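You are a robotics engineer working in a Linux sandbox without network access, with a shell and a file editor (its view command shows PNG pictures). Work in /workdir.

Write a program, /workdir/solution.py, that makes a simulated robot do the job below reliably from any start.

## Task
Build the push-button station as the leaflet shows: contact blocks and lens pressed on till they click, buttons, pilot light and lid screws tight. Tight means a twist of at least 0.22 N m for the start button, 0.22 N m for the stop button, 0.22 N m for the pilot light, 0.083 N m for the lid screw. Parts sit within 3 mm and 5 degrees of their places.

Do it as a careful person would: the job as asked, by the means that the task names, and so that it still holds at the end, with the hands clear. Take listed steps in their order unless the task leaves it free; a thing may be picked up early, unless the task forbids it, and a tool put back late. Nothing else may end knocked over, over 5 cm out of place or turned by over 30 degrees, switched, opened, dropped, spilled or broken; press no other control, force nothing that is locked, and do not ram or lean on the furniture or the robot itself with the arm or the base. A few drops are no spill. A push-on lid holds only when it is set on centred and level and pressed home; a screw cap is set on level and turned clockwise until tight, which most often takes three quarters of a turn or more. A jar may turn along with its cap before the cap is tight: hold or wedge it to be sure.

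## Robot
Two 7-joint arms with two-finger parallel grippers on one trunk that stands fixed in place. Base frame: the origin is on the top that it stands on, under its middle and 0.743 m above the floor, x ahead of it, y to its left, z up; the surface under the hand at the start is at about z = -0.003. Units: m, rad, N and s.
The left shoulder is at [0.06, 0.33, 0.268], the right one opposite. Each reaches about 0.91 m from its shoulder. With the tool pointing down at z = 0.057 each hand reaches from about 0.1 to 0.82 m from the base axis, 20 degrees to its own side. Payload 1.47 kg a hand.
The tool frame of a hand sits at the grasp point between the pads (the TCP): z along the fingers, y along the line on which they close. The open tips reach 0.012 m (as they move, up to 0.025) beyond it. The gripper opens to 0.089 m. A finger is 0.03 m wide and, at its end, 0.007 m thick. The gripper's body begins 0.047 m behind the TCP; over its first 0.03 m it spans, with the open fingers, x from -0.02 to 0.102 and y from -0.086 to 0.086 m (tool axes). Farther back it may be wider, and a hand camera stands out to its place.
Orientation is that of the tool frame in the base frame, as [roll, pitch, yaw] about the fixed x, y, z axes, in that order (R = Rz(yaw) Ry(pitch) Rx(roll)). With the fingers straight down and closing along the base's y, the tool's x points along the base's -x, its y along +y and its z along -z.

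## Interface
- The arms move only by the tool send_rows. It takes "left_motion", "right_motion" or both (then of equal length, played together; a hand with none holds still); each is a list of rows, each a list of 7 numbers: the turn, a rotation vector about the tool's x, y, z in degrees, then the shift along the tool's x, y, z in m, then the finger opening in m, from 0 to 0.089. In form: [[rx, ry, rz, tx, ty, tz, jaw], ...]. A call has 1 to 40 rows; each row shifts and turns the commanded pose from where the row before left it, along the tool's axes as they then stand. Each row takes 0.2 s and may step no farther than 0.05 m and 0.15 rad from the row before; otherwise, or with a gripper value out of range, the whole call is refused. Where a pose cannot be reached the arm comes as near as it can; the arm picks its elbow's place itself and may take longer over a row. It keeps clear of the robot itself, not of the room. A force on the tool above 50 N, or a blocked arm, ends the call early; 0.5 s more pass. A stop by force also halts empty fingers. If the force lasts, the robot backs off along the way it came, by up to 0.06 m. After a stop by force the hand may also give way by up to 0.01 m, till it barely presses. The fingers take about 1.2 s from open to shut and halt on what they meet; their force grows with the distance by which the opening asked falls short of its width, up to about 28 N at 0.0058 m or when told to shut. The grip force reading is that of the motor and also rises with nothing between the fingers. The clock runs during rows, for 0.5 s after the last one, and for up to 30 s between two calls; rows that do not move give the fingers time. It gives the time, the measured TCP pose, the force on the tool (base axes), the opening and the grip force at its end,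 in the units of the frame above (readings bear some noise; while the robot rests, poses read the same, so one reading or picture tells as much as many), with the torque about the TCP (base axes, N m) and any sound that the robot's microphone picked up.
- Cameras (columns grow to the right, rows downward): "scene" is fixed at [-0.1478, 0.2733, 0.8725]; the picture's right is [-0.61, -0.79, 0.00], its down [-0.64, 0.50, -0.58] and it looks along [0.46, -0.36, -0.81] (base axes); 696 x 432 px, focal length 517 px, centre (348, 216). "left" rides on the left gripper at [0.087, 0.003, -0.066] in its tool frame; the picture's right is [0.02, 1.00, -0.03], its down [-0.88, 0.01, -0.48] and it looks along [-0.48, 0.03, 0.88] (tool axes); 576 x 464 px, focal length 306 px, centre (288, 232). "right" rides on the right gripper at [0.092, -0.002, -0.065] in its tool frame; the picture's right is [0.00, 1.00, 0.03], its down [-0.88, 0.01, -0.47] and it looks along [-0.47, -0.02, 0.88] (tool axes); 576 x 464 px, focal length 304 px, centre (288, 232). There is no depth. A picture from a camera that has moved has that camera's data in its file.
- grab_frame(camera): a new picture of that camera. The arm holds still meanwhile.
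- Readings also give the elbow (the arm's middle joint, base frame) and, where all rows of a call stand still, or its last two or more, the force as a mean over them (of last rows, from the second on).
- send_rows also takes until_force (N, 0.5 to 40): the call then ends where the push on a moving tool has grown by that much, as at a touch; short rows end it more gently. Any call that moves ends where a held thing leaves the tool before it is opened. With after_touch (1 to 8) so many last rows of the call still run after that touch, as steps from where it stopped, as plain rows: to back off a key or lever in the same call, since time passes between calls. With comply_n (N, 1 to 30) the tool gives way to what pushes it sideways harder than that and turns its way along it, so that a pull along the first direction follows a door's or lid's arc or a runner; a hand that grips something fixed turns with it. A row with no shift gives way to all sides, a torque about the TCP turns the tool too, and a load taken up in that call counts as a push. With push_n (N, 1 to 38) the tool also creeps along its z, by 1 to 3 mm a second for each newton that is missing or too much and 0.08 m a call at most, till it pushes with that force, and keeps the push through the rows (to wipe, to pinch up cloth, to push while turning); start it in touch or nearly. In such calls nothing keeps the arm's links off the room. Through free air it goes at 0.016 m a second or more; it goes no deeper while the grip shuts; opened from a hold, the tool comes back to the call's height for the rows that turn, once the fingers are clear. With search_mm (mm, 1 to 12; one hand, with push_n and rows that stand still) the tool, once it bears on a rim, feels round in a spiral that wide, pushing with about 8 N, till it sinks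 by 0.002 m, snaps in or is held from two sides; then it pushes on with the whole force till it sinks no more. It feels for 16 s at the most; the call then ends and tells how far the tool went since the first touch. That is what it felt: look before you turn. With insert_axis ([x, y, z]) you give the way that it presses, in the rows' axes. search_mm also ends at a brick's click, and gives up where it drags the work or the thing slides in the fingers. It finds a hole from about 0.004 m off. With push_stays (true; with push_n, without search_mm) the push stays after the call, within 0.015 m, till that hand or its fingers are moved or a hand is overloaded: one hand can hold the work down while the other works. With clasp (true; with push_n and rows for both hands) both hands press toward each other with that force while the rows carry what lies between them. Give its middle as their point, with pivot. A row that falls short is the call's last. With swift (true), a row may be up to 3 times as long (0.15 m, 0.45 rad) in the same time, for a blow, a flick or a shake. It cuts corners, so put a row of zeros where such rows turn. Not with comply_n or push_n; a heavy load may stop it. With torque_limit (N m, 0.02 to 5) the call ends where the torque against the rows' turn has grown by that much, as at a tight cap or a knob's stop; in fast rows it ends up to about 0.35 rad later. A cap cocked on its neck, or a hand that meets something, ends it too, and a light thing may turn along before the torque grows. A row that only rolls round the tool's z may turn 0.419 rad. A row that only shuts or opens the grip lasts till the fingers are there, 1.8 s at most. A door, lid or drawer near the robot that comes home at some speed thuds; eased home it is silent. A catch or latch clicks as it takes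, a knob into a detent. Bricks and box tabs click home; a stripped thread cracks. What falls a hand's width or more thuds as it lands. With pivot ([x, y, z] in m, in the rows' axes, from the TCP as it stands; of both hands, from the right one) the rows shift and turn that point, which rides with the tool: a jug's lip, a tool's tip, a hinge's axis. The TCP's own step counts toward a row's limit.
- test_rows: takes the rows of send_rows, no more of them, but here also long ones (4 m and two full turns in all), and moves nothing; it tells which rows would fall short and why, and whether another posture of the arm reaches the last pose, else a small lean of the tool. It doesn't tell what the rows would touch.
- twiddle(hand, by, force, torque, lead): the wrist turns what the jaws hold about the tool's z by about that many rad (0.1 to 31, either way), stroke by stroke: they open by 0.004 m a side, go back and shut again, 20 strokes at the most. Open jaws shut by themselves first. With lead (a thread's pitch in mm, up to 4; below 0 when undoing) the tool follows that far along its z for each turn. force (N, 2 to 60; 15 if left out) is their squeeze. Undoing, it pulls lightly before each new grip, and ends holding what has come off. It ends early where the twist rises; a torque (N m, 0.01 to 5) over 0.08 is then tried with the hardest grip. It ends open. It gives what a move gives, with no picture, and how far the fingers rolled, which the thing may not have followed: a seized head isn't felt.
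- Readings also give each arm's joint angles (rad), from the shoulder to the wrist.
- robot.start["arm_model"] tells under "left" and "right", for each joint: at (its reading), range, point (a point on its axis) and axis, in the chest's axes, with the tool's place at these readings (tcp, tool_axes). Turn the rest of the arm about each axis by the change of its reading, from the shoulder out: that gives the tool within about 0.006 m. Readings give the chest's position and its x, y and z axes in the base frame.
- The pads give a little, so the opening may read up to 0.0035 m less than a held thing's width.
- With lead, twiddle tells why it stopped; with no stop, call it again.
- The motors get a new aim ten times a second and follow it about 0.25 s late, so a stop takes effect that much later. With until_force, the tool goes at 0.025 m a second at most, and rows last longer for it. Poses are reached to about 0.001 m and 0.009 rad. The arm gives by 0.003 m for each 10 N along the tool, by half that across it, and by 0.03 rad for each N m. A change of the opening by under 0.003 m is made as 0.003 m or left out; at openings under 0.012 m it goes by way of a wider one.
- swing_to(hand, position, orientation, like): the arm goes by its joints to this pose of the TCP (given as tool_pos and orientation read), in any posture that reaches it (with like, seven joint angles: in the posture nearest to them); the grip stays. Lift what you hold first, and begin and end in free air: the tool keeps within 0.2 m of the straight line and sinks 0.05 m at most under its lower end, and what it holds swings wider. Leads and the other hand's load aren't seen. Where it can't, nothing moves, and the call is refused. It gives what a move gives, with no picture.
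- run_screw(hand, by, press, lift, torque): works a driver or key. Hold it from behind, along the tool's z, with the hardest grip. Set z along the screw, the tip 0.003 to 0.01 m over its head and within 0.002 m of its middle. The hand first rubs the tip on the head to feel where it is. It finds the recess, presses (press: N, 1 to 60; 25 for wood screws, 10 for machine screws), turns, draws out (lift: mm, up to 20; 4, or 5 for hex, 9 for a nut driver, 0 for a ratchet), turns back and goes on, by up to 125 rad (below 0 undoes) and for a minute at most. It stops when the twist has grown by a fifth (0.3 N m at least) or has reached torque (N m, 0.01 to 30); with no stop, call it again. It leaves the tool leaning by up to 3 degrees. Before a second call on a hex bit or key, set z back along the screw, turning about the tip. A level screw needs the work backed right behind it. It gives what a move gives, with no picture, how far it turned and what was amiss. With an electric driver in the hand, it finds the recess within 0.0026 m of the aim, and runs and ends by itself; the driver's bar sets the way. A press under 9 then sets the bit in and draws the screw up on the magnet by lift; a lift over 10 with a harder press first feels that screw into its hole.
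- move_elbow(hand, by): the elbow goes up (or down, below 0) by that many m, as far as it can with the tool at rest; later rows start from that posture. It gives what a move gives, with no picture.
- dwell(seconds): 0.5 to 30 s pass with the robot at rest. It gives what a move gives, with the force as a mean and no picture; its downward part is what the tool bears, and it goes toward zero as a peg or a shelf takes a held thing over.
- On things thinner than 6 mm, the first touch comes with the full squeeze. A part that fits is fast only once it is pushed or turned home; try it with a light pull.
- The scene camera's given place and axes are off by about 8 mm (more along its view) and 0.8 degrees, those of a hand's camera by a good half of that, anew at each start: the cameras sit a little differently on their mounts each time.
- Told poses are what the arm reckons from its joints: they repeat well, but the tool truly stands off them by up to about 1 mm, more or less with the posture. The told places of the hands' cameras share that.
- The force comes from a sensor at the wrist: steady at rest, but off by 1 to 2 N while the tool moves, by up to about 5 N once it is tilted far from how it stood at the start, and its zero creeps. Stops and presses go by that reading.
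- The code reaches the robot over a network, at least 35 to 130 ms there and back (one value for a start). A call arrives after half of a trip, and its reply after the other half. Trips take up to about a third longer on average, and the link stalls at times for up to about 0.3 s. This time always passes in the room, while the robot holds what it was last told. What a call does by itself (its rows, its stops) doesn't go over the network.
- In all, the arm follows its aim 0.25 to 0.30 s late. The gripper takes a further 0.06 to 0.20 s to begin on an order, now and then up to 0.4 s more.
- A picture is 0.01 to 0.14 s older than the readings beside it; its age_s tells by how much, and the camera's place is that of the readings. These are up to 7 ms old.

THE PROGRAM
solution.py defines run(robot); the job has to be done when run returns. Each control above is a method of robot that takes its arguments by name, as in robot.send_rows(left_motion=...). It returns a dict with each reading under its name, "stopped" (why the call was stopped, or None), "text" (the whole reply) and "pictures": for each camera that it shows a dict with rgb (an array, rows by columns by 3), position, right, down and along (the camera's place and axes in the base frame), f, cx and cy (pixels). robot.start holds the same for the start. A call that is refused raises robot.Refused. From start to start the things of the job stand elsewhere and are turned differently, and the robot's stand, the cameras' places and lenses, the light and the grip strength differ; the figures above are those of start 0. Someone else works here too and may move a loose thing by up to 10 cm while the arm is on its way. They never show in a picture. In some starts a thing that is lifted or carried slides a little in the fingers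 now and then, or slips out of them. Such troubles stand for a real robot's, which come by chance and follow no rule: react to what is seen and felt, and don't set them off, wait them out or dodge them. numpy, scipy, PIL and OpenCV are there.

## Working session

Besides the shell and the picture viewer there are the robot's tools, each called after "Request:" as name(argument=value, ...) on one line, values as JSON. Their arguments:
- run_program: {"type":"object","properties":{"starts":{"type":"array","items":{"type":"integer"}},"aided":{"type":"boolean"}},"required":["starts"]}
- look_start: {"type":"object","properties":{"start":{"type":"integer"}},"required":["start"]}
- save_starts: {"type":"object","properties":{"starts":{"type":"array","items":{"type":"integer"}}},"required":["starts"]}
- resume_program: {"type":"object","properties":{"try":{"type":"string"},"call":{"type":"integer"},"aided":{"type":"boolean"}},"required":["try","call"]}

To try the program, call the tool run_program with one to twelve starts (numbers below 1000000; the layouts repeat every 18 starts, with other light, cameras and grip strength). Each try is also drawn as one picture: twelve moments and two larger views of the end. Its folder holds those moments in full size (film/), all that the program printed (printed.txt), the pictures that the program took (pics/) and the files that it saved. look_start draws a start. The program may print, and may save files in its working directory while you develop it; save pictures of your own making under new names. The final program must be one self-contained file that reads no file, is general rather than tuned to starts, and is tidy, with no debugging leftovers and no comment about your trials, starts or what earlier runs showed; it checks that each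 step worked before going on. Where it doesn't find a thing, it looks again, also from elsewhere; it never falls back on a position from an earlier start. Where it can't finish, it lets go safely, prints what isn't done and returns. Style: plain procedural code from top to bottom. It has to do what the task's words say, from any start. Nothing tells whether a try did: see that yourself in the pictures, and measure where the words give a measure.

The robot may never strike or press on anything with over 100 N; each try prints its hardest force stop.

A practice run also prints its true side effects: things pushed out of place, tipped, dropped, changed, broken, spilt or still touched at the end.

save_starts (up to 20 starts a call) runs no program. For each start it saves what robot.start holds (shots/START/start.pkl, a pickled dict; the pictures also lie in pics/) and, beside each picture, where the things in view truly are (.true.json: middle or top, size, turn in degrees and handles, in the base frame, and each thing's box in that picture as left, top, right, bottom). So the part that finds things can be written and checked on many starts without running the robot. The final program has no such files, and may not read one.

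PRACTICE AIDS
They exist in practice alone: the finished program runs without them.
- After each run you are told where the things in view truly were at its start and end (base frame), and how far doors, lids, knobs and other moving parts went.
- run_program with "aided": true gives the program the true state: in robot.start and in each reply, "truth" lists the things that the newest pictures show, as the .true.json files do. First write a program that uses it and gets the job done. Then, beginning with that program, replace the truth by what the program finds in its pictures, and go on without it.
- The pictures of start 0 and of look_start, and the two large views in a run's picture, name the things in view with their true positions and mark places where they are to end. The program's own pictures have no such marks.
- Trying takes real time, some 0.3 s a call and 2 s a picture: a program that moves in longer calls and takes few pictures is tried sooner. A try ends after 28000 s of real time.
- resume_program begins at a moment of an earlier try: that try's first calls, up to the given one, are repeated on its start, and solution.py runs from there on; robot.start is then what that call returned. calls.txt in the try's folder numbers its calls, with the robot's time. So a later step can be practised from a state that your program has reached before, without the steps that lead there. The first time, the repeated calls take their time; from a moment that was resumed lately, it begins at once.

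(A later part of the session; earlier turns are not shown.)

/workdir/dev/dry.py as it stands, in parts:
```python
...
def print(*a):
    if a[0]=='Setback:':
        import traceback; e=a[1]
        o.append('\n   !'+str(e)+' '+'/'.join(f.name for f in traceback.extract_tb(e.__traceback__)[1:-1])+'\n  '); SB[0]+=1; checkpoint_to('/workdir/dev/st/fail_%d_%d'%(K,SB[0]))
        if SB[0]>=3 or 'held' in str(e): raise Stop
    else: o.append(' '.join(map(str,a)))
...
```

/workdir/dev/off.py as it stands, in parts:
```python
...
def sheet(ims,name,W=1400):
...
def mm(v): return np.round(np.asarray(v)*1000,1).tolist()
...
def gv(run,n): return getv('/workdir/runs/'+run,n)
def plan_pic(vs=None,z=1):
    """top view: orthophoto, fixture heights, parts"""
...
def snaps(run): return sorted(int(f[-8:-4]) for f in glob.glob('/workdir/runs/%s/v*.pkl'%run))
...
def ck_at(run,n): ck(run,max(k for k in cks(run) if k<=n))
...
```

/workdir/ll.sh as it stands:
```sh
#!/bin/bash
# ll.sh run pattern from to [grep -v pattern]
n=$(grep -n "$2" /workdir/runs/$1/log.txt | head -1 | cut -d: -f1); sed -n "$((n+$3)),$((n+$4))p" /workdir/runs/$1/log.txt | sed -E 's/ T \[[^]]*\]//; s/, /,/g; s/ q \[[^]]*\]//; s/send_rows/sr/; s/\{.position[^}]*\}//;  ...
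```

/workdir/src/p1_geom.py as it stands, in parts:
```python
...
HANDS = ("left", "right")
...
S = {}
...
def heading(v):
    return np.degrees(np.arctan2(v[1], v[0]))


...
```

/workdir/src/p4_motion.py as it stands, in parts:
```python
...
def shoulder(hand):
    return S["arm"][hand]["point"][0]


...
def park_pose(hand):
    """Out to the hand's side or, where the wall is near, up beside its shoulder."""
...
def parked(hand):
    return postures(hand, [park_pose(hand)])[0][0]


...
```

```bash
cd /workdir && cat src/p4_motion.py
```

```text
# ---------------------------------------------------------------- arms: kinematics and room

def load_arms(start):
    chest, axes = np.array(start["chest position"]), np.array(start["chest axes"]).T
    S["arm"] = {}
    for hand in HANDS:
        model = start["arm_model"][hand]
        S["arm"][hand] = {"at": np.array(model["at"]), "range": np.array(model["range"]),
                          "point": np.array(model["point"]) @ axes.T + chest, "axis": unit(model["axis"]) @ axes.T,
                          "tcp": axes @ model["tcp"] + chest, "R": spin(rotvec(axes @ np.array(model["tool_axes"]).T))}


def shoulder(hand):
    return S["arm"][hand]["point"][0]


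def from_columns(points):
    """The level distance from the nearest of the shoulders and the mast between them."""
    return np.min([norm(points[..., :2] - foot[:2]) for foot in (*map(shoulder, HANDS), 0 * EZ)], 0)


def other_hand(hand):
    return HANDS[1 - HANDS.index(hand)]


def forward(hand, q):
    """Tool places, tool axes, joint points and joint axes for an array of postures."""
    arm = S["arm"][hand]
    R, t, points, axes = np.tile(np.eye(3), (len(q), 1, 1)), np.zeros((len(q), 3)), [], []
    for i, (point, axis) in enumerate(zip(arm["point"], arm["axis"])):
        points.append(R @ point + t)
        axes.append(R @ axis)
        R = R @ spin(np.outer(q[:, i] - arm["at"][i], axis))
        t = points[-1] - R @ point
    return R @ arm["tcp"] + t, R @ arm["R"], np.stack(points, 1), np.stack(axes, 1)


def inverse(hand, p, R, q, rounds=30, margin=0.02):
    """Postures with a high elbow for arrays of poses, starting from q, and what they miss by."""
    low, high = S["arm"][hand]["range"].T + [[margin], [-margin]]
    low = np.where((np.arange(7) == 5) & (q > 0), 2 * margin, low)
    for k in range(rounds):
        p0, R0, points, axes = forward(hand, q)
        miss = np.c_[p - p0, 0.3 * rotvec(R @ R0.transpose(0, 2, 1))][..., None]
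        JT = np.concatenate([np.cross(axes, p0[:, None] - points), 0.3 * axes], 2)
        drift = (-q * [0, 0, 0.3, 0, 0.05, 0, 0] * (k < rounds - 5))[..., None]
        for _ in range(2):
            J = JT.transpose(0, 2, 1)
            step = (drift + JT @ np.linalg.solve(J @ JT + 1e-4 * np.eye(6), miss - J @ drift))[..., 0]
            JT = JT * ~((q <= low) & (step < 0) | (q >= high) & (step > 0))[..., None]
        q = np.clip(q + step / np.maximum(1, np.abs(step).max(1, keepdims=True) / 0.5), low, high)
    return q, norm(miss[..., 0])


def strain(hand, q):
    """A cost that grows as postures near a joint's stop, a stretched arm or a straight wrist."""
    low, high = S["arm"][hand]["range"].T
    slack = np.minimum(q - low, high - q)
    return (np.sum(np.maximum(0.45 - slack, 0) ** 2, 1) * 12 + np.abs(q[:, 2]) + 0.25 * np.abs(q[:, 4])
            + 0.08 * np.abs(q[:, 6]) + 4 * np.maximum(0.9 - q[:, 3], 0) + 3 * np.maximum(0.45 - q[:, 5], 0)
            + np.maximum(-0.9 - q[:, 1], 0) + np.maximum(np.abs(q[:, 4]) - 1.3, 0))


def postures(hand, poses):
    """The easiest posture for each pose and its cost, which is infinite out of reach."""
    p, R = (np.array([pose[k] for pose in poses]) for k in (0, 1))
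    wrist = p - 0.25 * R[:, :, 2] - shoulder(hand)
    swivel = np.arctan2(wrist[:, 1], wrist[:, 0]) * np.sign(S["arm"][hand]["axis"][0][2])
    seeds = np.repeat([[0, 0, 0, 2, 0, 1.2, roll] for roll in (-2.0, 0.0, 2.0)], len(p), axis=0)
    seeds[:, 0] = np.tile(swivel, 3)
    q, miss = inverse(hand, np.tile(p, (3, 1)), np.tile(R, (3, 1, 1)), seeds, margin=0.08)
    cost = (strain(hand, q) + (miss > 0.5 * MM) * (100 + 1000 * miss)).reshape(3, -1)
    return q.reshape(3, -1, 7)[cost.argmin(0), np.arange(len(p))], np.where(cost.min(0) < 100, cost.min(0), np.inf)


def gripper_boxes(jaw):
    """Low and high corners of the boxes that hold one half of the gripper, in tool axes."""
    w, t = jaw / MM / 2, pad_tip(jaw) / MM
    return np.array([[(-15.7, w, -47), (15.7, w + 7, t + 1)], [(-7.5, w, -47), (7.5, w + 14, t - 14)],
                     [(-19, w, -47), (19, w + 28, t - 38)], [(-20, 0, -80), (20, max(w + 42, 60), -47)],
                     [(20, 0, -140), (102, 24, -47)], [(-40, 0, -150), (40, 60, -77)],
                     [(-56, 0, -117), (-20, 16, -81)], [(-46, 0, -290), (46, 46, -150)]]) * MM


def lowest(boxes, up):
    """The least height of the gripper's boxes over the tool point, for an upward way in tool axes."""
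    ups = np.array([up, up * [1, -1, 1]])[:, None]
    return np.minimum(boxes[:, 0] * ups, boxes[:, 1] * ups).sum(-1).min()


def over_table(p, R, jaw):
    return p[2] - S["table"] + lowest(gripper_boxes(jaw)[2:], R[2])


def clearance(p, R, jaw, cloud):
    """The gripper's distance from the cloud and the wall; the table counts for all but the fingers."""
    boxes, (normal, distance) = gripper_boxes(jaw), S["wall"]
    least = min(over_table(p, R, jaw), distance - p @ normal + lowest(boxes, -normal @ R) - 0.05)
    local = (cloud - p) @ R
    local[:, 1] = np.abs(local[:, 1])
    local = local[(local[:, 1] < 0.13) & (np.abs(local[:, 0] - 0.03) < 0.12) & (local[:, 2] < 0.07)]
    for k, (low, high) in enumerate(boxes):
        out = np.maximum(low - local, local - high)
        gap = norm(np.maximum(out, 0)).min(initial=0.04)
        least = min(least, gap if k < 3 else gap - 4 * MM)
    return min(least, 0.036)


def spine(hand, q):
    """Points along the arm: six from the wrist to the elbow, then the upper arm, the hand and its camera."""
    p, R, points = (value[0] for value in forward(hand, q[None])[:3])
    return np.vstack([np.linspace(points[5], points[3], 6), np.linspace(points[2], points[1], 5),
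                      p + np.array([(0, 0, -0.24), (0, 0, -0.17), (0, 0, -0.1), (0.06, 0, -0.1)]) @ R.T])


def arm_clearance(points, cloud):
    """The distance of the arm along these points from the table, the wall and the cloud."""
    forearm = points[:6]
    tall = cloud[cloud[:, 2] > forearm[:, 2].min() - 0.11]
    return min(norm(tall[:, None] - forearm).min(initial=1.0), forearm[:, 2].min() - S["table"],
               S["wall"][1] - (forearm @ S["wall"][0]).max() - 0.03) - 0.06


def self_clearance(hand, points, other=None):
    """Its distance from the mast and from the other arm as it rests."""
    other = S["resting"][other_hand(hand)] if other is None else other
    return min(norm(points[:, :2]).min() - 0.095, norm(other[:, None] - points).min() - 0.135)


def placed(without=()):
    """The parts whose places are known and that are in no hand; what is seated goes with the base."""
    parts = [part for part in S["parts"] if part["t"] is not None and "held" not in part
             and not any(part is other for other in without)]
    return [part for part in parts if not part.get("seated") or parts[0] is S["base"]]


def obstacles(without=(), coarse=False, held=True):
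    """Points on the fixtures, on the placed parts and, unless that is to be planned anew, on the hand that holds the station.
    Unless the screwdriver is known to be held or upright, all the ways in which it may lean in its stand are barred."""
    driver, bodies = S["driver"], placed(without)
    if "stand" in S and "held" not in driver and (driver["t"] is None or driver["R"][2, 2] < 0.9 and not without):
        bodies += [{**driver, "t": S["stand"], "R": turn(axis, 6)} for axis in (EX, EY, -EX, -EY)]
    cloud = np.vstack([S["fixtures"]] + [to_world(body, body["shape"]["cloud"]) for body in bodies]
                      + ([S["brace"]["cloud"]] if held and S["brace"] else []))
    if coarse:
        cell = np.floor(cloud / 0.012).astype(np.int64) @ [1, 1000, 1000000]
        cloud = cloud[np.unique(cell, return_index=True)[1]]
    return cloud


# ---------------------------------------------------------------- arms: moves

def lose(part, how):
    """Gives up the step, as the part is no longer where it was thought to be; the base's old place stays barred meanwhile."""
    part.update(hint=middle(part), t=part["t"] if part is S["base"] else None, seated=False)
    part.pop("held", None)
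    raise RuntimeError(f"the {part['kind']} {how}")


def command(control, **arguments):
    """Calls the robot and follows what the hands hold."""
    reply = S["last"] = getattr(S["robot"], control)(**arguments)
    S["heard"] += str(reply.get("heard", ""))
    for part in S["parts"]:
        if "held" in part:
            hold(part["held"], part, *part["in hand"])
            if "left the tool" in str(reply["stopped"]) or reading(part["held"], "width") < part["width"] - 4 * MM:
                lose(part, "slipped out of the fingers")
    return reply


def hold(hand, part, offset, axes):
    """Notes how the part sits in the hand."""
    p, R = tool(hand)
    part.update({"held": hand, "in hand": (offset, axes), "t": p + R @ offset, "R": R @ axes})


def reading(hand, name):
    return np.array(S["last"][f"{hand}_{name}"], float)


def tool(hand):
    return reading(hand, "tool_pos"), Rotation.from_euler("xyz", reading(hand, "orientation")).as_matrix()


def aim(hand):
    """The pose from which the next row starts: the last one asked, unless the free tool reads otherwise."""
    (p, R), (p0, R0) = tool(hand), S["aim"].get(hand, tool(hand))
    if norm(reading(hand, "force") - S["unloaded"][hand]) > 2.5:
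        return p0, R0
    if norm(p - p0) > 1.3 * MM or norm(rotvec(R0.T @ R)) > 0.012:
        return p, R
    return p0 + 0.3 * (p - p0), R0 @ spin(0.3 * rotvec(R0.T @ R))


def send(hand, rows, **options):
    for first in range(0, len(rows), 40):
        motion = [[float(value) for value in row] for row in rows[first:first + 40]]
        reply = command("send_rows", **{f"{hand}_motion": motion}, **options)
        if reply["stopped"] or "push_n" in options:
            S["aim"].pop(hand, None)
        if reply["stopped"]:
            break
    return reply


def hold_still(hand, rows=1, **options):
    return send(hand, [[0] * 6 + [S["jaw"][hand]]] * rows, **options)


def set_jaw(hand, jaw):
    S["jaw"][hand] = float(np.clip(jaw, 0, OPEN))
    hold_still(hand)
    return float(reading(hand, "width"))


def move(hand, p, R=None, step=0.035, **options):
    """Takes the tool along a straight line."""
    p0, R0 = aim(hand)
    twist = np.zeros(3) if R is None else rotvec(R0.T @ R)
    count = int(np.ceil(max(norm(p - p0) / step, norm(twist) / 0.13, 1)))
    rows = [[*np.degrees(twist / count), *((p - p0) @ R0 @ spin(twist * k / count) / count), S["jaw"][hand]]
            for k in range(count)]
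    S["aim"][hand] = p, R0 if R is None else R
    return send(hand, rows, **options)


def line_poses(start, end, gap=0.03):
    twist = rotvec(start[1].T @ end[1])
    shares = np.linspace(0, 1, int(max(norm(end[0] - start[0]) / gap, norm(twist) / 0.25)) + 2)
    return start[0] + np.outer(shares, end[0] - start[0]), start[1] @ spin(np.outer(shares, twist))


def follow(hand, q, start, end):
    """The posture in which a straight move ends, or None where the arm cannot follow it."""
    for p, R in zip(*line_poses(start, end, 0.06)):
        q, miss = inverse(hand, p[None], R[None], q[None], 8)
        q = q[0]
        if miss[0] > MM:
            return None
    return q


def path_clearance(hand, places, axes, cloud):
    """The least room that the gripper and what it holds have along these poses."""
    least = min(clearance(p, R, max(S["jaw"][hand], 0.04), cloud) for p, R in zip(places, axes))
    for part in S["parts"]:
        if part.get("held") == hand:
            offset, axes_in_hand = part["in hand"]
            points = to_world({**part, "t": offset, "R": axes_in_hand}, part["shape"]["outline"])
            for p, R in zip(places, axes):
                world = points @ R.T + p
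                near = cloud[(cloud[:, 2] > world[:, 2].min() - 0.04) & (norm(cloud - p) < 0.2)]
                least = min(least, norm(near[:, None] - world).min(initial=1.0) - 0.008, world[:, 2].min() - S["table"])
    return least


def raised(hand, pose, q, height):
    """The pose lifted to a height: clear of the robot's columns, off the wrist's stop and within the arm's length."""
    p, R, arm = vec(*pose[0][:2], max(pose[0][2], height)), pose[1], S["arm"][hand]
    rise = p[2] - pose[0][2]
    outs = p + np.clip(0.23 - from_columns(p), 0, rise) * np.array([turn(EZ, azimuth)[:, 0] for azimuth in range(-60, 61, 20)])
    p = outs[np.argmax(from_columns(outs) + 0.3 * outs[:, 0])]
    roll = np.clip(np.clip(q[6], -2.7, 2.7) - q[6], -4 * rise, 4 * rise)
    wrist = p - 0.25 * R[:, 2] - shoulder(hand)
    excess = norm(wrist[:2]) - np.sqrt(max(0.68 ** 2 - wrist[2] ** 2, 0.01))
    return p - unit(wrist * [1, 1, 0]) * np.clip(excess, 0, rise), R @ spin(roll * arm["axis"][6] @ arm["R"])


def is_clear(hand, start, end, cloud):
    """Whether a straight move has room enough, or at least nearly as much as its ends have."""
    places, axes = line_poses(start, end, 0.015)
    ends = path_clearance(hand, places[[0, -1]], axes[[0, -1]], cloud)
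    return path_clearance(hand, places, axes, cloud) >= min(0.02, 0.8 * ends - MM, ends)


def swing_clearance(hand, q0, q1, cloud):
    path = q0 + np.outer(np.linspace(0, 1, int(np.abs(q1 - q0).max() / 0.12) + 4), q1 - q0)
    (places, axes), spines = forward(hand, path)[:2], [spine(hand, q) for q in path[::2]]
    return min(path_clearance(hand, places, axes, cloud), places[:, 2].min() - S["table"] - 0.04,
               *(min(arm_clearance(points, cloud), self_clearance(hand, points) + 0.015) for points in spines))


def work_with(hand):
    """Clears the other hand away and takes over the table's height as this hand reckons it."""
    if S["working"] != hand:
        if not S["brace"]:
            park(S["working"])
        step = S["level"].get(hand, S["table"]) - S["table"]
        for part in placed():
            part["t"] = part["t"] + EZ * step
        S.update(working=hand, table=S["table"] + step)


def travel(hand, p, R):
    """Takes the hand from free air to a pose in free air, over whatever stands between."""
    work_with(hand)
    arrived = fly(hand, p, R)
    if S["brace"] and not arrived:
        S["avoid"].append((S["brace"]["hand"], *S["brace"]["pose"]))
    need(arrived, f"the {hand} arm did not get through")


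def park_pose(hand):
    """Out to the hand's side or, where the wall is near, up beside its shoulder."""
    side, (normal, distance) = np.sign(shoulder(hand)[1]), S["wall"]
    room = distance - shoulder(hand) @ normal - 0.19
    azimuth, out = side * 80, vec(0.44, 0, 0.08)
    if room < max(0.25, turn(EZ, azimuth) @ out @ normal):
        azimuth, out = heading(normal) - side * np.degrees(np.arccos(np.clip(room / 0.26, -1, 1))), vec(0.26, 0, 0.2)
    return shoulder(hand) + turn(EZ, azimuth) @ out, pointing_down(azimuth)


def parked(hand):
    return postures(hand, [park_pose(hand)])[0][0]


def park(hand):
    fly(hand, *park_pose(hand))
    S["resting"] = {side: spine(side, reading(side, "joint angles") if side == hand else parked(side)) for side in HANDS}


def swing(hand, q, pose=None, splits=3):
    """Goes by the joints to a posture. A wide arc is done in halves, so that the robot does not cut it short."""
    path = np.linspace(reading(hand, "joint angles"), q, 9)
    places, axes = forward(hand, path)[:2]
    chord, pose = np.linspace(places[0], places[-1], 30), pose or (places[-1], axes[-1])
    if not splits or norm(places[:, None] - chord).min(1).max() < 0.12 and places[:, 2].min() > chord[:, 2].min() - 0.035:
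        try:
            command("swing_to", hand=hand, position=pose[0].tolist(), like=q.tolist(),
                    orientation=Rotation.from_matrix(pose[1]).as_euler("xyz").tolist())
            S["aim"][hand] = pose
            return not S["last"]["stopped"]
        except S["robot"].Refused:
            splits = min(splits, 1)
    return splits > 0 and swing(hand, path[4], None, splits - 1) and swing(hand, q, pose, splits - 1)


def swing_route(hand, q0, q1, cloud, room, direct):
    """The postures by which the arm gets from one to the other: directly, or drawn in on the way."""
    for share in (1,) if direct else (0.5, 0.7, 0.3):
        via = q0 + share * (q1 - q0)
        if share < 1:
            via[1:6] = -0.45, 0, 2.15, 0, 1.44
        if swing_clearance(hand, q0, via, cloud) > room and (share == 1 or swing_clearance(hand, via, q1, cloud) > room):
            return [via, q1][share == 1:]
    return []


def goes_straight(hand, pose, q1, cloud):
    """Whether a straight move gets to the pose unhindered, and in about this posture."""
    q = follow(hand, reading(hand, "joint angles"), tool(hand), pose)
    return q is not None and np.abs(q - q1).max() < 0.5 and is_clear(hand, tool(hand), pose, cloud)


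def hop(hand, p, R):
    """Goes straight to a near pose, else up, across by the joints and down; it ends where the arm takes another posture."""
    cloud, start, q0 = obstacles(coarse=True), tool(hand), reading(hand, "joint angles")
    q1 = postures(hand, [(p, R)])[0][0]
    if norm(p - start[0]) < 0.15 and norm(rotvec(start[1].T @ R)) < 0.6 and goes_straight(hand, (p, R), q1, cloud):
        return not move(hand, p, R)["stopped"]
    for room, direct, height in itertools.product((0.018, 0.004, 0), (True, False), (0.09, 0.12, 0.15, 0.19, 0.25, 0.32, 0.39)):
        over_start, over_goal = raised(hand, start, q0, S["table"] + height), raised(hand, (p, R), q1, S["table"] + height)
        qa, qb = follow(hand, q0, start, over_start), follow(hand, q1, (p, R), over_goal)
        qa = q0 if qa is None else qa
        stages = [] if qb is None else swing_route(hand, qa, qb, cloud, room, direct)
        if stages and is_clear(hand, start, over_start, cloud) and is_clear(hand, over_goal, (p, R), cloud):
            if norm(over_start[0] - start[0]) > 5 * MM and move(hand, *over_start)["stopped"]:
                return False
            if np.abs(reading(hand, "joint angles") - qa).max() > 0.45:
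                return False
            if not all(swing(hand, q, over_goal if q is stages[-1] else None) for q in stages):
                if S["last"]["stopped"] or not goes_straight(hand, over_goal, qb, cloud) or move(hand, *over_goal)["stopped"]:
                    return False
            return (norm(over_goal[0] - p) < 2 * MM or not move(hand, p, R)["stopped"]) and norm(tool(hand)[0] - p) < 0.01
    return False


def unwind(hand):
    """Swings a contorted arm some of the way to its parking posture; tells whether it moved."""
    q0, cloud = reading(hand, "joint angles"), obstacles(coarse=True)
    tries = q0 + (parked(hand) - q0) * np.clip(np.random.uniform(-0.2, 1.4, (60, 7)), 0, 1)
    room = min(0.01, swing_clearance(hand, q0, q0, cloud) - MM)
    for q in tries[np.argsort(strain(hand, tries))] if strain(hand, q0[None])[0] > 1.5 else ():
        if swing_clearance(hand, q0, q, cloud) > room:
            swing(hand, q, splits=2)
            if np.abs(reading(hand, "joint angles") - q0).max() > 0.02:
                return True
    return False


def fly(hand, p, R):
    """Gets the hand to the pose by hops, as long as it meets nothing; tells whether it did."""
    for _ in range(5):
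        before = S["last"]
        if hop(hand, p, R):
            return True
        if S["last"] is before and not unwind(hand) or "out of reach" not in (S["last"]["stopped"] or "out of reach"):
            break
    return False
```

```bash
cd /workdir && grep -n '!!\|==' runs/052_start65/log.txt | cut -c1-120 | sed -n 1,200p | awk 'NR>20' | head -70
```

```text
824:!! Setback: the left arm did not get through
826:== install white grommet cpu 279
842:!! Setback: the right arm did not get through
844:== install white grommet cpu 284
881:== install black grommet cpu 291
885:!! Setback: the right arm did not get through
887:== install black grommet cpu 293
919:== place_station  cpu 301
921:== install lid cpu 301
996:== install green plate cpu 306
1047:!! Setback: the green plate does not sit in its place
1049:== install green plate cpu 308
1112:!! Setback: the green plate was not found
1114:== install red plate cpu 317
1147:== install white plate cpu 318
1204:== install green plate cpu 321
1260:!! Setback: the green plate was not found
1262:== install green plate cpu 328
1319:!! Setback: the green plate was not found
1321:== install green plate cpu 335
1378:!! Setback: the green plate was not found
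1380:== install green plate cpu 343
1437:!! Setback: the green plate was not found
1439:== install green plate cpu 351
1496:!! Setback: the green plate was not found
1498:== install green plate cpu 358
1555:!! Setback: the green plate was not found
```

```bash
cd /workdir && W=260 ./ll.sh 052_start65 "did not get through" -14 14
```

```text
422 swing_to l 0  [482.3,-36.7,362.3] F [-0.3,0.4,-0.9] w 0.0472 g 0.0
- swing_to REFUSED it found no way there; nothing moved [352.5,-356.6,90.0] [1.31,1.02,-0.07,0.99,-0.42,0.97,-1.82]
423 swing_to l 0  [461.6,-212.7,240.8] F [-0.5,0.5,-0.5] w 0.0472 g 0.1
- swing_to REFUSED it found no way there; nothing moved [352.5,-356.6,90.0] [1.31,1.02,-0.07,0.99,-0.42,0.97,-1.82]
424 sr l 7 [354.1,-356.3,91.5] F [-0.3,0.3,-1.1] w 0.0472 g 0.1
425 sr l 1 [352.8,-356.5,90.3] F [-0.2,0.4,-1.2] w 0.0504 g 0.0
426 snap left 1058
   # refit blue block [-1.1,0.0,-0.2] 0.2 0.68
427 sr l 1 {uf7} [351.3,-356.7,69.9] F [-0.4,0.6,-1.3] w 0.0504 g 0.1
428 sr l 5 {uf7.0} [351.6,-356.0,29.1] F [-0.2,0.2,-0.9] w 0.0504 g 0.0
429 sr l 5 {uf4.0} [350.7,-356.4,24.5] F [-0.3,0.5,-0.9] w 0.0504 g 0.1
430 sr l 1 [350.6,-356.3,24.5] F [-0.2,0.4,-0.8] w 0.0381 g 27.2
431 sr l 3 [351.3,-355.6,74.7] F [-0.2,0.3,-1.5] w 0.0381 g 26.6
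432 sr l 2 [346.7,-338.8,115.4] F [0.0,0.3,-1.1] w 0.0381 g 27.4
!! Setback: the left arm did not get through
CHECKPOINT 432
== install blue block cpu 204
433 sr l 5 [347.7,-338.5,166.2] F [0.0,0.6,-1.2] w 0.0381 g 27.5
!! Setback: the left arm did not get through
CHECKPOINT 433
== install blue block cpu 204
434 sr l 6 [347.1,-338.6,216.2] F [-0.3,0.5,-1.1] w 0.0381 g 27.3
!! Setback: the left arm did not get through
CHECKPOINT 434
== install blue block cpu 204
435 sr l 6 [346.9,-338.6,266.5] F [-0.3,0.5,-1.1] w 0.0381 g 27.8
436 swing_to l 0  [467.8,-66.4,569.5] F [0.0,0.2,-1.1] w 0.0381 g 27.0
- swing_to REFUSED it found no way there; nothing moved [325.4,228.5,762.1] [0.36,-0.38,-0.0,0.95,-0.0,1.82,-0.0]
437 swing_to l 0  [437.7,53.1,658.7] F [0.1,0.4,-0.9] w 0.0381 g 27.0 the left forearm leant on something,up to 32 N stopped (left hand): the arm was blocked; the commanded pose is now the measured one
```

```bash
cd /workdir && grep -n '!!\|== \|# take' runs/052_start65/log.txt | cut -c1-170 | head -52; W=260 ./ll.sh 052_start65 "did not get through" -24 -14;  W=260 ./ll.sh 052_start65 "did not get through" 14 30
```

```text
40:== calibrate  cpu 7
78:== place_station  cpu 66
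79:   # take base 9.2 right [442.0, -394.7, 25.6] grip [-2.3, 0.0, 24.5] w 61.2 lean 12 12 to [170.0, -100.0, -3.7]
101:== install green block cpu 69
103:   # take green block 6.83 right [402.2, -179.1, 2.0] grip [-23.3, 0.0, 27.6] w 37.8 lean 26 64 to [416.0, -394.0, -3.7]
126:   # take green block 1.92 right [416.4, -394.0, 15.8] grip [0.0, 4.0, 50.4] w 12.0 lean 0 0 to 180
157:== install green block cpu 73
159:   # take green block 9.38 right [282.0, -6.7, 2.0] grip [-18.8, 0.0, 21.4] w 37.8 lean 0 0 to [467.8, -36.9, 2.3]
181:   # take green block 6.1 right [458.3, -19.3, 2.2] grip [-23.3, 0.0, 27.6] w 37.8 lean 26 64 to [416.0, -394.0, -3.7]
206:   # take green block 2.17 right [416.1, -393.9, 15.8] grip [0.0, 0.0, 49.2] w 37.8 lean 0 0 to 0
235:== install red block cpu 91
237:   # take red block 10.03 right [187.6, 50.7, 2.0] grip [-18.8, 0.0, 17.4] w 37.8 lean 0 0 to [266.5, -58.0, 2.3]
259:   # take red block 6.46 right [285.7, -57.6, 2.2] grip [-23.3, 0.0, 27.6] w 37.8 lean 26 64 to [416.0, -394.0, -3.7]
281:   # take red block 2.57 right [415.9, -394.0, 15.8] grip [0.0, 0.0, 49.2] w 37.8 lean 0 0 to 0
311:== install red block cpu 107
313:   # take red block 7.15 right [354.4, -110.2, 2.0] grip [-23.3, 0.0, 27.6] w 37.8 lean 26 64 to [416.0, -394.0, -3.7]
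336:   # take red block 3.17 right [415.8, -393.6, 15.8] grip [0.0, 0.0, 49.2] w 37.8 lean 0 0 to 0
366:== install white block cpu 111
377:   # take white block 1.31 left [250.6, -160.4, 2.1] grip [-18.9, -0.0, 19.5] w 37.8 lean 0 0 to [318.7, -126.8, 2.3]
413:   # take white block 1.13 left [306.7, -111.5, 2.2] grip [-18.8, -0.0, 19.5] w 37.8 lean 0 0 to [318.6, -126.9, 2.3]
435:   # take white block 11.38 left [305.6, -112.2, 1.8] grip [-18.8, 0.0, 17.4] w 37.8 lean 0 0 to [289.1, -121.8, 1.9]
457:   # take white block 8.89 right [306.2, -112.1, 1.8] grip [-23.5, 0.0, 29.6] w 37.8 lean 34 56 to [416.0, -394.0, -4.1]
481:   # take white block 4.59 right [416.4, -393.6, 15.8] grip [0.0, 0.0, 49.2] w 37.8 lean 0 0 to 0
511:== install blue block cpu 175
522:   # take blue block 1.66 right [298.3, -349.0, 2.0] grip [-21.5, 0.5, 16.9] w 51.3 lean 22 22 to [378.3, -351.3, 2.3]
551:   # take blue block 1.21 right [360.3, -357.9, 1.9] grip [-21.9, 0.0, 17.9] w 37.8 lean 12 12 to [379.2, -361.2, 2.3]
571:   # take blue block 13.86 left [360.5, -358.0, 2.2] grip [-23.3, 0.0, 27.6] w 37.8 lean 26 64 to [360.0, -358.0, -3.7]
587:!! Setback: the left arm did not get through
589:== install blue block cpu 204
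591:!! Setback: the left arm did not get through
593:== install blue block cpu 204
595:!! Setback: the left arm did not get through
597:== install blue block cpu 204
602:!! Setback: the left arm did not get through
604:== install blue block cpu 205
630:   # take blue block 1.07 right [459.0, -18.9, 1.9] grip [-19.0, 0.0, 19.5] w 39.0 lean 0 0 to [461.3, -0.8, 2.3]
661:   # take blue block 1.0 right [458.2, -20.5, 2.0] grip [-19.0, 0.0, 19.5] w 37.8 lean 0 0 to [438.8, -16.7, 2.3]
683:   # take blue block 13.64 right [458.5, -19.3, 2.2] grip [-18.8, 0.0, 17.4] w 37.8 lean 0 0 to [409.1, -394.2, 2.3]
705:   # take blue block 10.96 right [426.6, -403.5, 2.2] grip [-23.3, 0.0, 27.6] w 37.8 lean 26 64 to [434.0, -420.0, -3.7]
729:   # take blue block 7.47 right [434.5, -420.0, 15.8] grip [-4.0, 0.0, 49.2] w 37.8 lean 0 0 to 0
761:== place_station  cpu 273
762:   # take base 3.05 right [169.4, -96.5, 24.9] grip [-2.3, 0.0, 24.5] w 61.2 lean 12 12 to [230.0, -90.0, -3.7]
782:== install black grommet cpu 275
784:   # take black grommet 3.52 right [446.0, -111.7, 5.3] grip [0.0, -2.0, 36.7] w 14.8 lean 0 0 to 180
786:!! Setback: the right arm did not get through
788:== install black grommet cpu 276
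791:   # take black grommet 3.97 left [446.0, -111.7, 5.3] grip [0.0, 2.0, 36.7] w 14.8 lean 0 0 to 0
824:!! Setback: the left arm did not get through
826:== install white grommet cpu 279
839:   # take white grommet 9.44 right [346.6, 100.6, 5.1] grip [0.0, -2.0, 36.7] w 14.8 lean 0 0 to 180
842:!! Setback: the right arm did not get through
844:== install white grommet cpu 284
   # inhand blue block [-0.2,-0.1,-0.2] [-0.0,0.3,-0.0] 0.3
416 sr r 4 {uf7.0} [362.0,-358.3,27.2] F [0.5,-0.2,-0.1] w 0.0381 g 28.6
417 sr r 8 {uf4.0} [362.9,-358.7,23.7] F [0.7,-0.4,0.4] w 0.0381 g 27.8 @7 TOUCH
418 sr r 1 [362.9,-358.7,23.7] F [0.7,-0.4,0.2] w 0.0477 g 0.2
419 sr r 3 [362.2,-358.4,83.6] F [0.6,-0.5,-0.2] w 0.0477 g 0.1
420 snap right 1036
   # refit blue block [-0.2,0.1,-0.1] -0.4 0.66
   # plancpu 7.8
   # take blue block 13.86 left [360.5,-358.0,2.2] grip [-23.3,0.0,27.6] w 37.8 lean 26 64 to [360.0,-358.0,-3.7]
421 swing_to r 0  [137.5,-763.5,347.8] F [1.1,0.3,0.5] w 0.0477 g 0.1
422 swing_to l 0  [482.3,-36.7,362.3] F [-0.3,0.4,-0.9] w 0.0472 g 0.0
437 swing_to l 0  [437.7,53.1,658.7] F [0.1,0.4,-0.9] w 0.0381 g 27.0 the left forearm leant on something,up to 32 N stopped (left hand): the arm was blocked; the commanded pose is now the measured one
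!! Setback: the left arm did not get through
CHECKPOINT 437
== install blue block cpu 205
438 sr l 1 [437.3,52.5,658.6] F [0.1,0.3,-1.1] w 0.0381 g 27.4 the left forearm leant on something,up to 8 N
439 swing_to l 0  [452.8,-27.0,85.9] F [0.1,0.2,-1.0] w 0.0381 g 26.5 the left forearm leant on something,up to 8 N
440 sr l 1 [451.8,-27.3,65.7] F [-0.3,0.3,-0.9] w 0.0381 g 26.8
441 snap left 1082
   # inhand blue block [0.2,0.3,0.2] [0.1,-0.1,0.1] 0.37
442 sr l 4 {uf7.0} [452.4,-26.8,27.7] F [0.0,0.3,-0.8] w 0.0381 g 27.3
443 sr l 7 {uf4.0} [452.4,-27.1,27.6] F [-0.7,0.2,0.0] w 0.0381 g 26.9 @4 TOUCH
444 sr l 1 [452.4,-27.0,27.5] F [-0.4,0.3,-0.9] w 0.048 g 0.1
445 sr l 3 [452.3,-27.3,87.6] F [0.0,0.2,-0.7] w 0.048 g 0.0
446 snap left 1087
   # refit blue block [0.4,0.5,-0.1] 0.2 0.7
   # plancpu 2.4
447 swing_to l 0  [303.2,237.0,467.9] F [0.0,0.5,-0.8] w 0.048 g 0.1
```

```bash
cd /workdir && cat > /tmp/a.py <<'E'
exec(open('dev/off.py').read())
run='052_start65'
ck_at(run,420)
vs=[gv(run,n) for n in snaps(run) if n<60]
print(shoulder('left'),shoulder('right'),S['wall'],mm(S['base']['t']),heading(S['base']['R'][:,0]),S['handles'][:1])
for h in HANDS: print(h,park_pose(h)[0],parked(h).round(2))
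sheet([plan_pic(vs,2)],'a')
E
export OMP_NUM_THREADS=1 OPENBLAS_NUM_THREADS=1; python3 /tmp/a.py
```

```text
[0.060199 0.329882 0.2678  ] [ 0.060001 -0.330118  0.2678  ] (array([0.62932039, 0.77714596, 0.        ]), np.float64(0.5649915538391069)) [169.6, -97.0, -4.3] -107.57973219213312 [[ 0.76  -0.364  0.   ]]
left [0.30307894 0.23709549 0.4678    ] [ 0.36 -0.59 -0.    1.87 -0.    1.87 -0.  ]
right [ 0.1364062  -0.76343341  0.3478    ] [-1.4  -0.13  0.    1.84  0.    1.43  0.  ]
```

View /workdir/v/a.png

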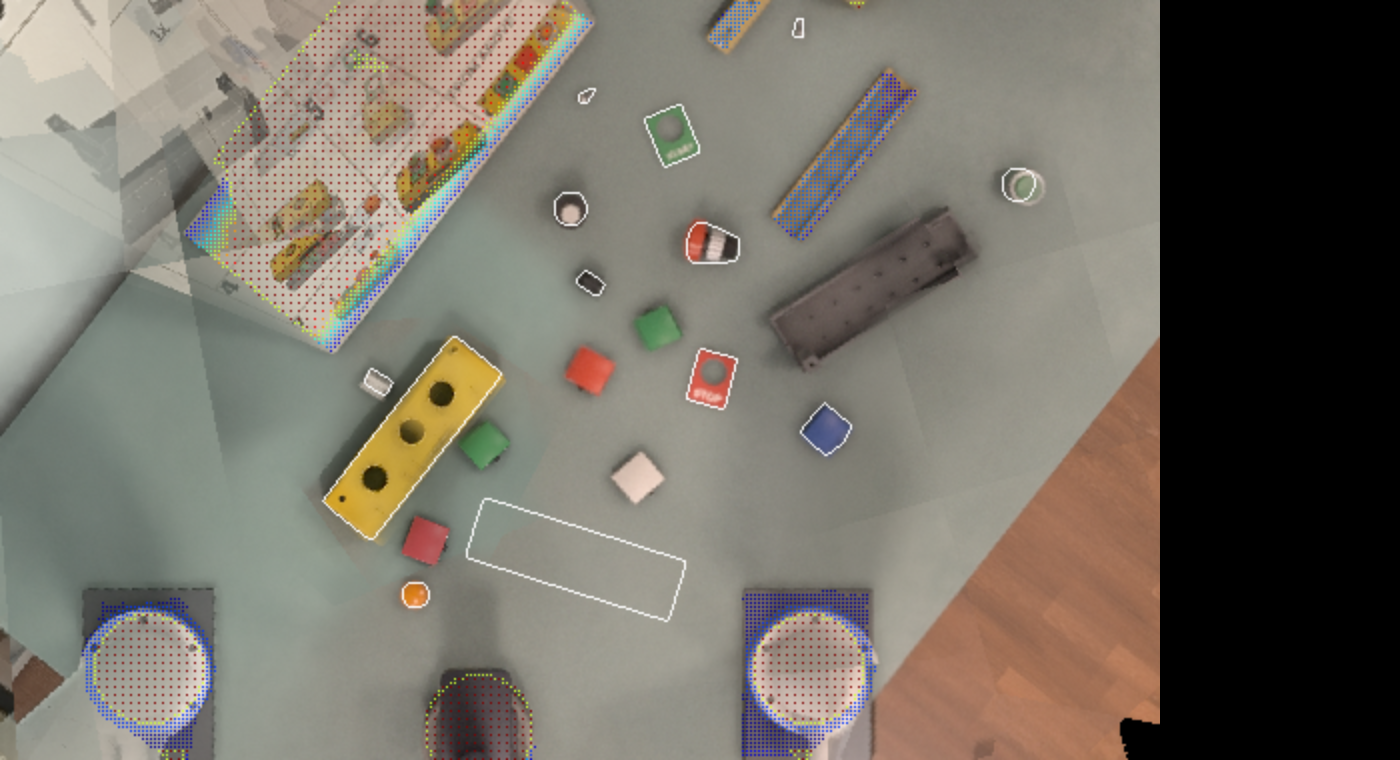

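```bash
cd /workdir && grep -E '^(42[2-4]|43[1-9]) ' runs/052_start65/log.txt | sed -E 's/ F \[[^]]*\]//; s/ T \[[^]]*\]//' | cut -c1-420; grep -l "leant" runs/*/log.txt; grep -h "leant" runs/*/log.txt | sed -E 's/.*(the (left|right) [a-z ]* leant[^N]*N).*/\1/' | sort | uniq -c; ls runs/052_start65 | grep -v 'pkl\|gz' ; ls runs/052_start65/film
```

```text
422 799.6/1054 swing_to l 0 {'position': [0.482, -0.037, 0.363]} [482.3, -36.7, 362.3] w 0.0472 g 0.0 q [0.81, 0.22, -0.0, 1.43, -0.21, 1.42, -0.91]
423 801.1/1055 swing_to l 0 {'position': [0.462, -0.212, 0.241]} [461.6, -212.7, 240.8] w 0.0472 g 0.1 q [1.04, 0.62, -0.01, 1.2, -0.34, 1.2, -1.36]
424 804.5/1057 send_rows l 7 {} [354.1, -356.3, 91.5] w 0.0472 g 0.1 q [1.06, 1.06, 0.43, 0.96, -0.89, 1.1, -1.67]
431 814.7/1064 send_rows l 3 {} [351.3, -355.6, 74.7] w 0.0381 g 26.6 q [1.07, 1.08, 0.41, 0.96, -0.89, 1.08, -1.65]
432 816.2/1065 send_rows l 2 {} [346.7, -338.8, 115.4] w 0.0381 g 27.4 q [0.88, 1.03, 0.77, 1.08, -1.15, 1.22, -1.58]
433 818.7/1068 send_rows l 5 {} [347.7, -338.5, 166.2] w 0.0381 g 27.5 q [0.89, 0.98, 0.78, 1.03, -1.11, 1.3, -1.64]
434 820.8/1070 send_rows l 6 {} [347.1, -338.6, 216.2] w 0.0381 g 27.3 q [0.92, 0.95, 0.79, 0.93, -1.07, 1.38, -1.71]
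435 823.8/1073 send_rows l 6 {} [346.9, -338.6, 266.5] w 0.0381 g 27.8 q [1.0, 0.95, 0.77, 0.76, -1.04, 1.49, -1.8]
436 826.3/1075 swing_to l 0 {'position': [0.468, -0.067, 0.569]} [467.8, -66.4, 569.5] w 0.0381 g 27.0 q [0.66, 0.28, 0.41, 0.86, -0.53, 1.66, -0.89]
437 827.8/1077 swing_to l 0 {'position': [0.428, 0.091, 0.683]} [437.7, 53.1, 658.7] w 0.0381 g 27.0 q [0.49, 0.02, 0.31, 0.91, -0.3, 1.71, -0.53] the left forearm leant on something, up to 32 N stopped (left hand): the arm was blocked; the commanded pose is now the measured one
438 828.6/1078 send_rows l 1 {} [437.3, 52.5, 658.6] w 0.0381 g 27.4 q [0.49, 0.02, 0.31, 0.91, -0.3, 1.72, -0.53] the left forearm leant on something, up to 8 N
439 830.9/1080 swing_to l 0 {'position': [0.452, -0.027, 0.086]} [452.8, -27.0, 85.9] w 0.0381 g 26.5 q [0.91, 0.45, -0.01, 1.89, -0.54, 0.97, -1.02] the left forearm leant on something, up to 8 N
runs/009_start11/log.txt
runs/052_start55/log.txt
runs/052_start65/log.txt
      1 the left forearm leant on something, up to 32 N
      1 the left forearm leant on something, up to 54 N
      2 the left forearm leant on something, up to 8 N
      1 the left wrist leant on something, up to 107 N
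      5 the left wrist leant on something, up to 11 N
      1 the left wrist leant on something, up to 12 N
      3 the left wrist leant on something, up to 13 N
      2 the left wrist leant on something, up to 14 N
      1 the left wrist leant on something, up to 15 N
      1 the left wrist leant on something, up to 16 N
calls.txt
film
film.png
log.txt
pics
printed.txt
solution.py
00_0s.png
01_51s.png
02_111s.png
03_218s.png
04_310s.png
05_489s.png
06_680s.png
07_1013s.png
08_1192s.png
09_1470s.png
10_1717s.png
11_2061s.png
```

```bash
cd /workdir && n=$(grep -n leant runs/052_start55/log.txt | head -1 | cut -d: -f1); sed -n "$((n-12)),$((n+6))p" runs/052_start55/log.txt | sed -E 's/ F \[[^]]*\]//; s/ T \[[^]]*\]//' | cut -c1-330; grep -h "blocked" runs/04[4-9]*/log.txt runs/05*/log.txt | wc -l;  grep "blocked" runs/04[4-9]*/log.txt runs/05*/log.txt | sed -E 's/ F \[[^]]*\]//; s/ T \[[^]]*\]//; s/stopped.*//' | cut -c1-230
```

```text
   # inspect white grommet [108.3, 250.4, 5.0] 0.56 [108.2, 250.4, 4.9] [0.0, 0.0, 1.0] cpu 1.6
   # plancpu 10.2
   # take white grommet 4.72 left [108.2, 250.4, 4.9] grip [10.5, -6.1, 35.2] w 28.7 lean 31 31 to [354.0, 390.0, -4.3]
- swing_to REFUSED it found no way there; nothing moved [116.9, 242.0, 96.0] [0.88, -0.63, -0.0, 2.99, 0.06, 1.32, 0.08]
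528 995.1/1152 swing_to l 0 {'position': [0.133, 0.201, 0.116]} [132.3, 201.6, 116.4] w 0.0208 g 0.1 q [1.06, -0.69, -0.01, 2.94, 0.0, 1.28, -0.04]
- swing_to REFUSED it found no way there; nothing moved [116.9, 242.0, 96.0] [0.88, -0.63, -0.0, 2.99, 0.06, 1.32, 0.08]
529 996.7/1153 send_rows l 3 {} [117.1, 240.9, 97.1] w 0.0208 g 0.0 q [0.93, -0.64, -0.06, 2.99, 0.03, 1.32, 0.1]
530 998.0/1154 send_rows l 1 {} [117.2, 240.8, 97.1] w 0.0399 g 0.1 q [0.93, -0.64, -0.06, 2.99, 0.03, 1.32, 0.1]
531 snap left 1154
   # refit white grommet [0.2, -0.0, 0.1] -0.7 0.54
532 999.4/1156 send_rows l 1 {'until_force': 7} [117.2, 241.1, 89.1] w 0.0399 g 0.1 q [0.93, -0.61, -0.06, 3.0, 0.03, 1.28, 0.09] left hand out of reach, approached as far as the arm can: row 1 (row 1: the arm would meet the robot's body; short by 0.013 m and 0.0 rad)
533 1000.3/1156 send_rows l 6 {'until_force': 7.0} [117.1, 241.1, 89.1] w 0.0399 g 0.1 q [0.93, -0.61, -0.06, 3.0, 0.03, 1.28, 0.09] left hand out of reach, approached as far as the arm can: row 1 (row 1: the arm would meet the robot's body; short by 0.009 m and 0.0 rad)
534 1005.6/1159 send_rows l 40 {'until_force': 4.0} [121.1, 243.9, 83.2] w 0.0399 g 0.0 q [2.11, -1.94, -1.41, 2.86, -0.96, 2.2, 1.32] the left forearm leant on something, up to 54 N hardest press of base, trunk or arm so far: 54 N stopped in row 9 (left hand): the arm was blocked (forearm on something outside); the commanded po
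535 1006.5/1159 send_rows l 1 {} [120.3, 243.3, 83.2] w 0.0399 g 0.1 q [2.11, -1.94, -1.41, 2.86, -0.96, 2.2, 1.32] left hand out of reach, approached as far as the arm can: row 1 (row 1: the arm would meet the robot's body; short by 0.004 m and 0.017 rad) hardest press of base, trunk or arm so far: 54 N
!! Setback: the fingers did not get to the white grommet
CHECKPOINT 535
== install white grommet cpu 186
536 1007.4/1160 send_rows l 5 {} [120.2, 243.4, 86.6] w 0.0399 g 0.0 q [2.12, -1.94, -1.4, 2.86, -0.95, 2.19, 1.32] left hand out of reach, approached as far as the arm can: row 1 (row 1: the arm would meet the robot's body; short by 0.007 m and 0.0 rad) hardest press of base, trunk or arm so far: 54 N
   # plancpu 10.1
3
runs/052_start55/log.txt:534 1005.6/1159 send_rows l 40 {'until_force': 4.0} [121.1, 243.9, 83.2] w 0.0399 g 0.0 q [2.11, -1.94, -1.41, 2.86, -0.96, 2.2, 1.32] the left forearm leant on something, up to 54 N hardest press of base,
runs/052_start55/log.txt:544 1047.3/1227 send_rows r 1 {'until_force': 7} [127.2, 245.7, 84.0] w 0.0287 g 0.0 q [1.15, 0.57, 0.15, 1.75, 0.58, 0.93, 1.15] hardest press of base, trunk or arm so far: 54 N 
runs/052_start65/log.txt:437 827.8/1077 swing_to l 0 {'position': [0.428, 0.091, 0.683]} [437.7, 53.1, 658.7] w 0.0381 g 27.0 q [0.49, 0.02, 0.31, 0.91, -0.3, 1.71, -0.53] the left forearm leant on something, up to 32 N 
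```

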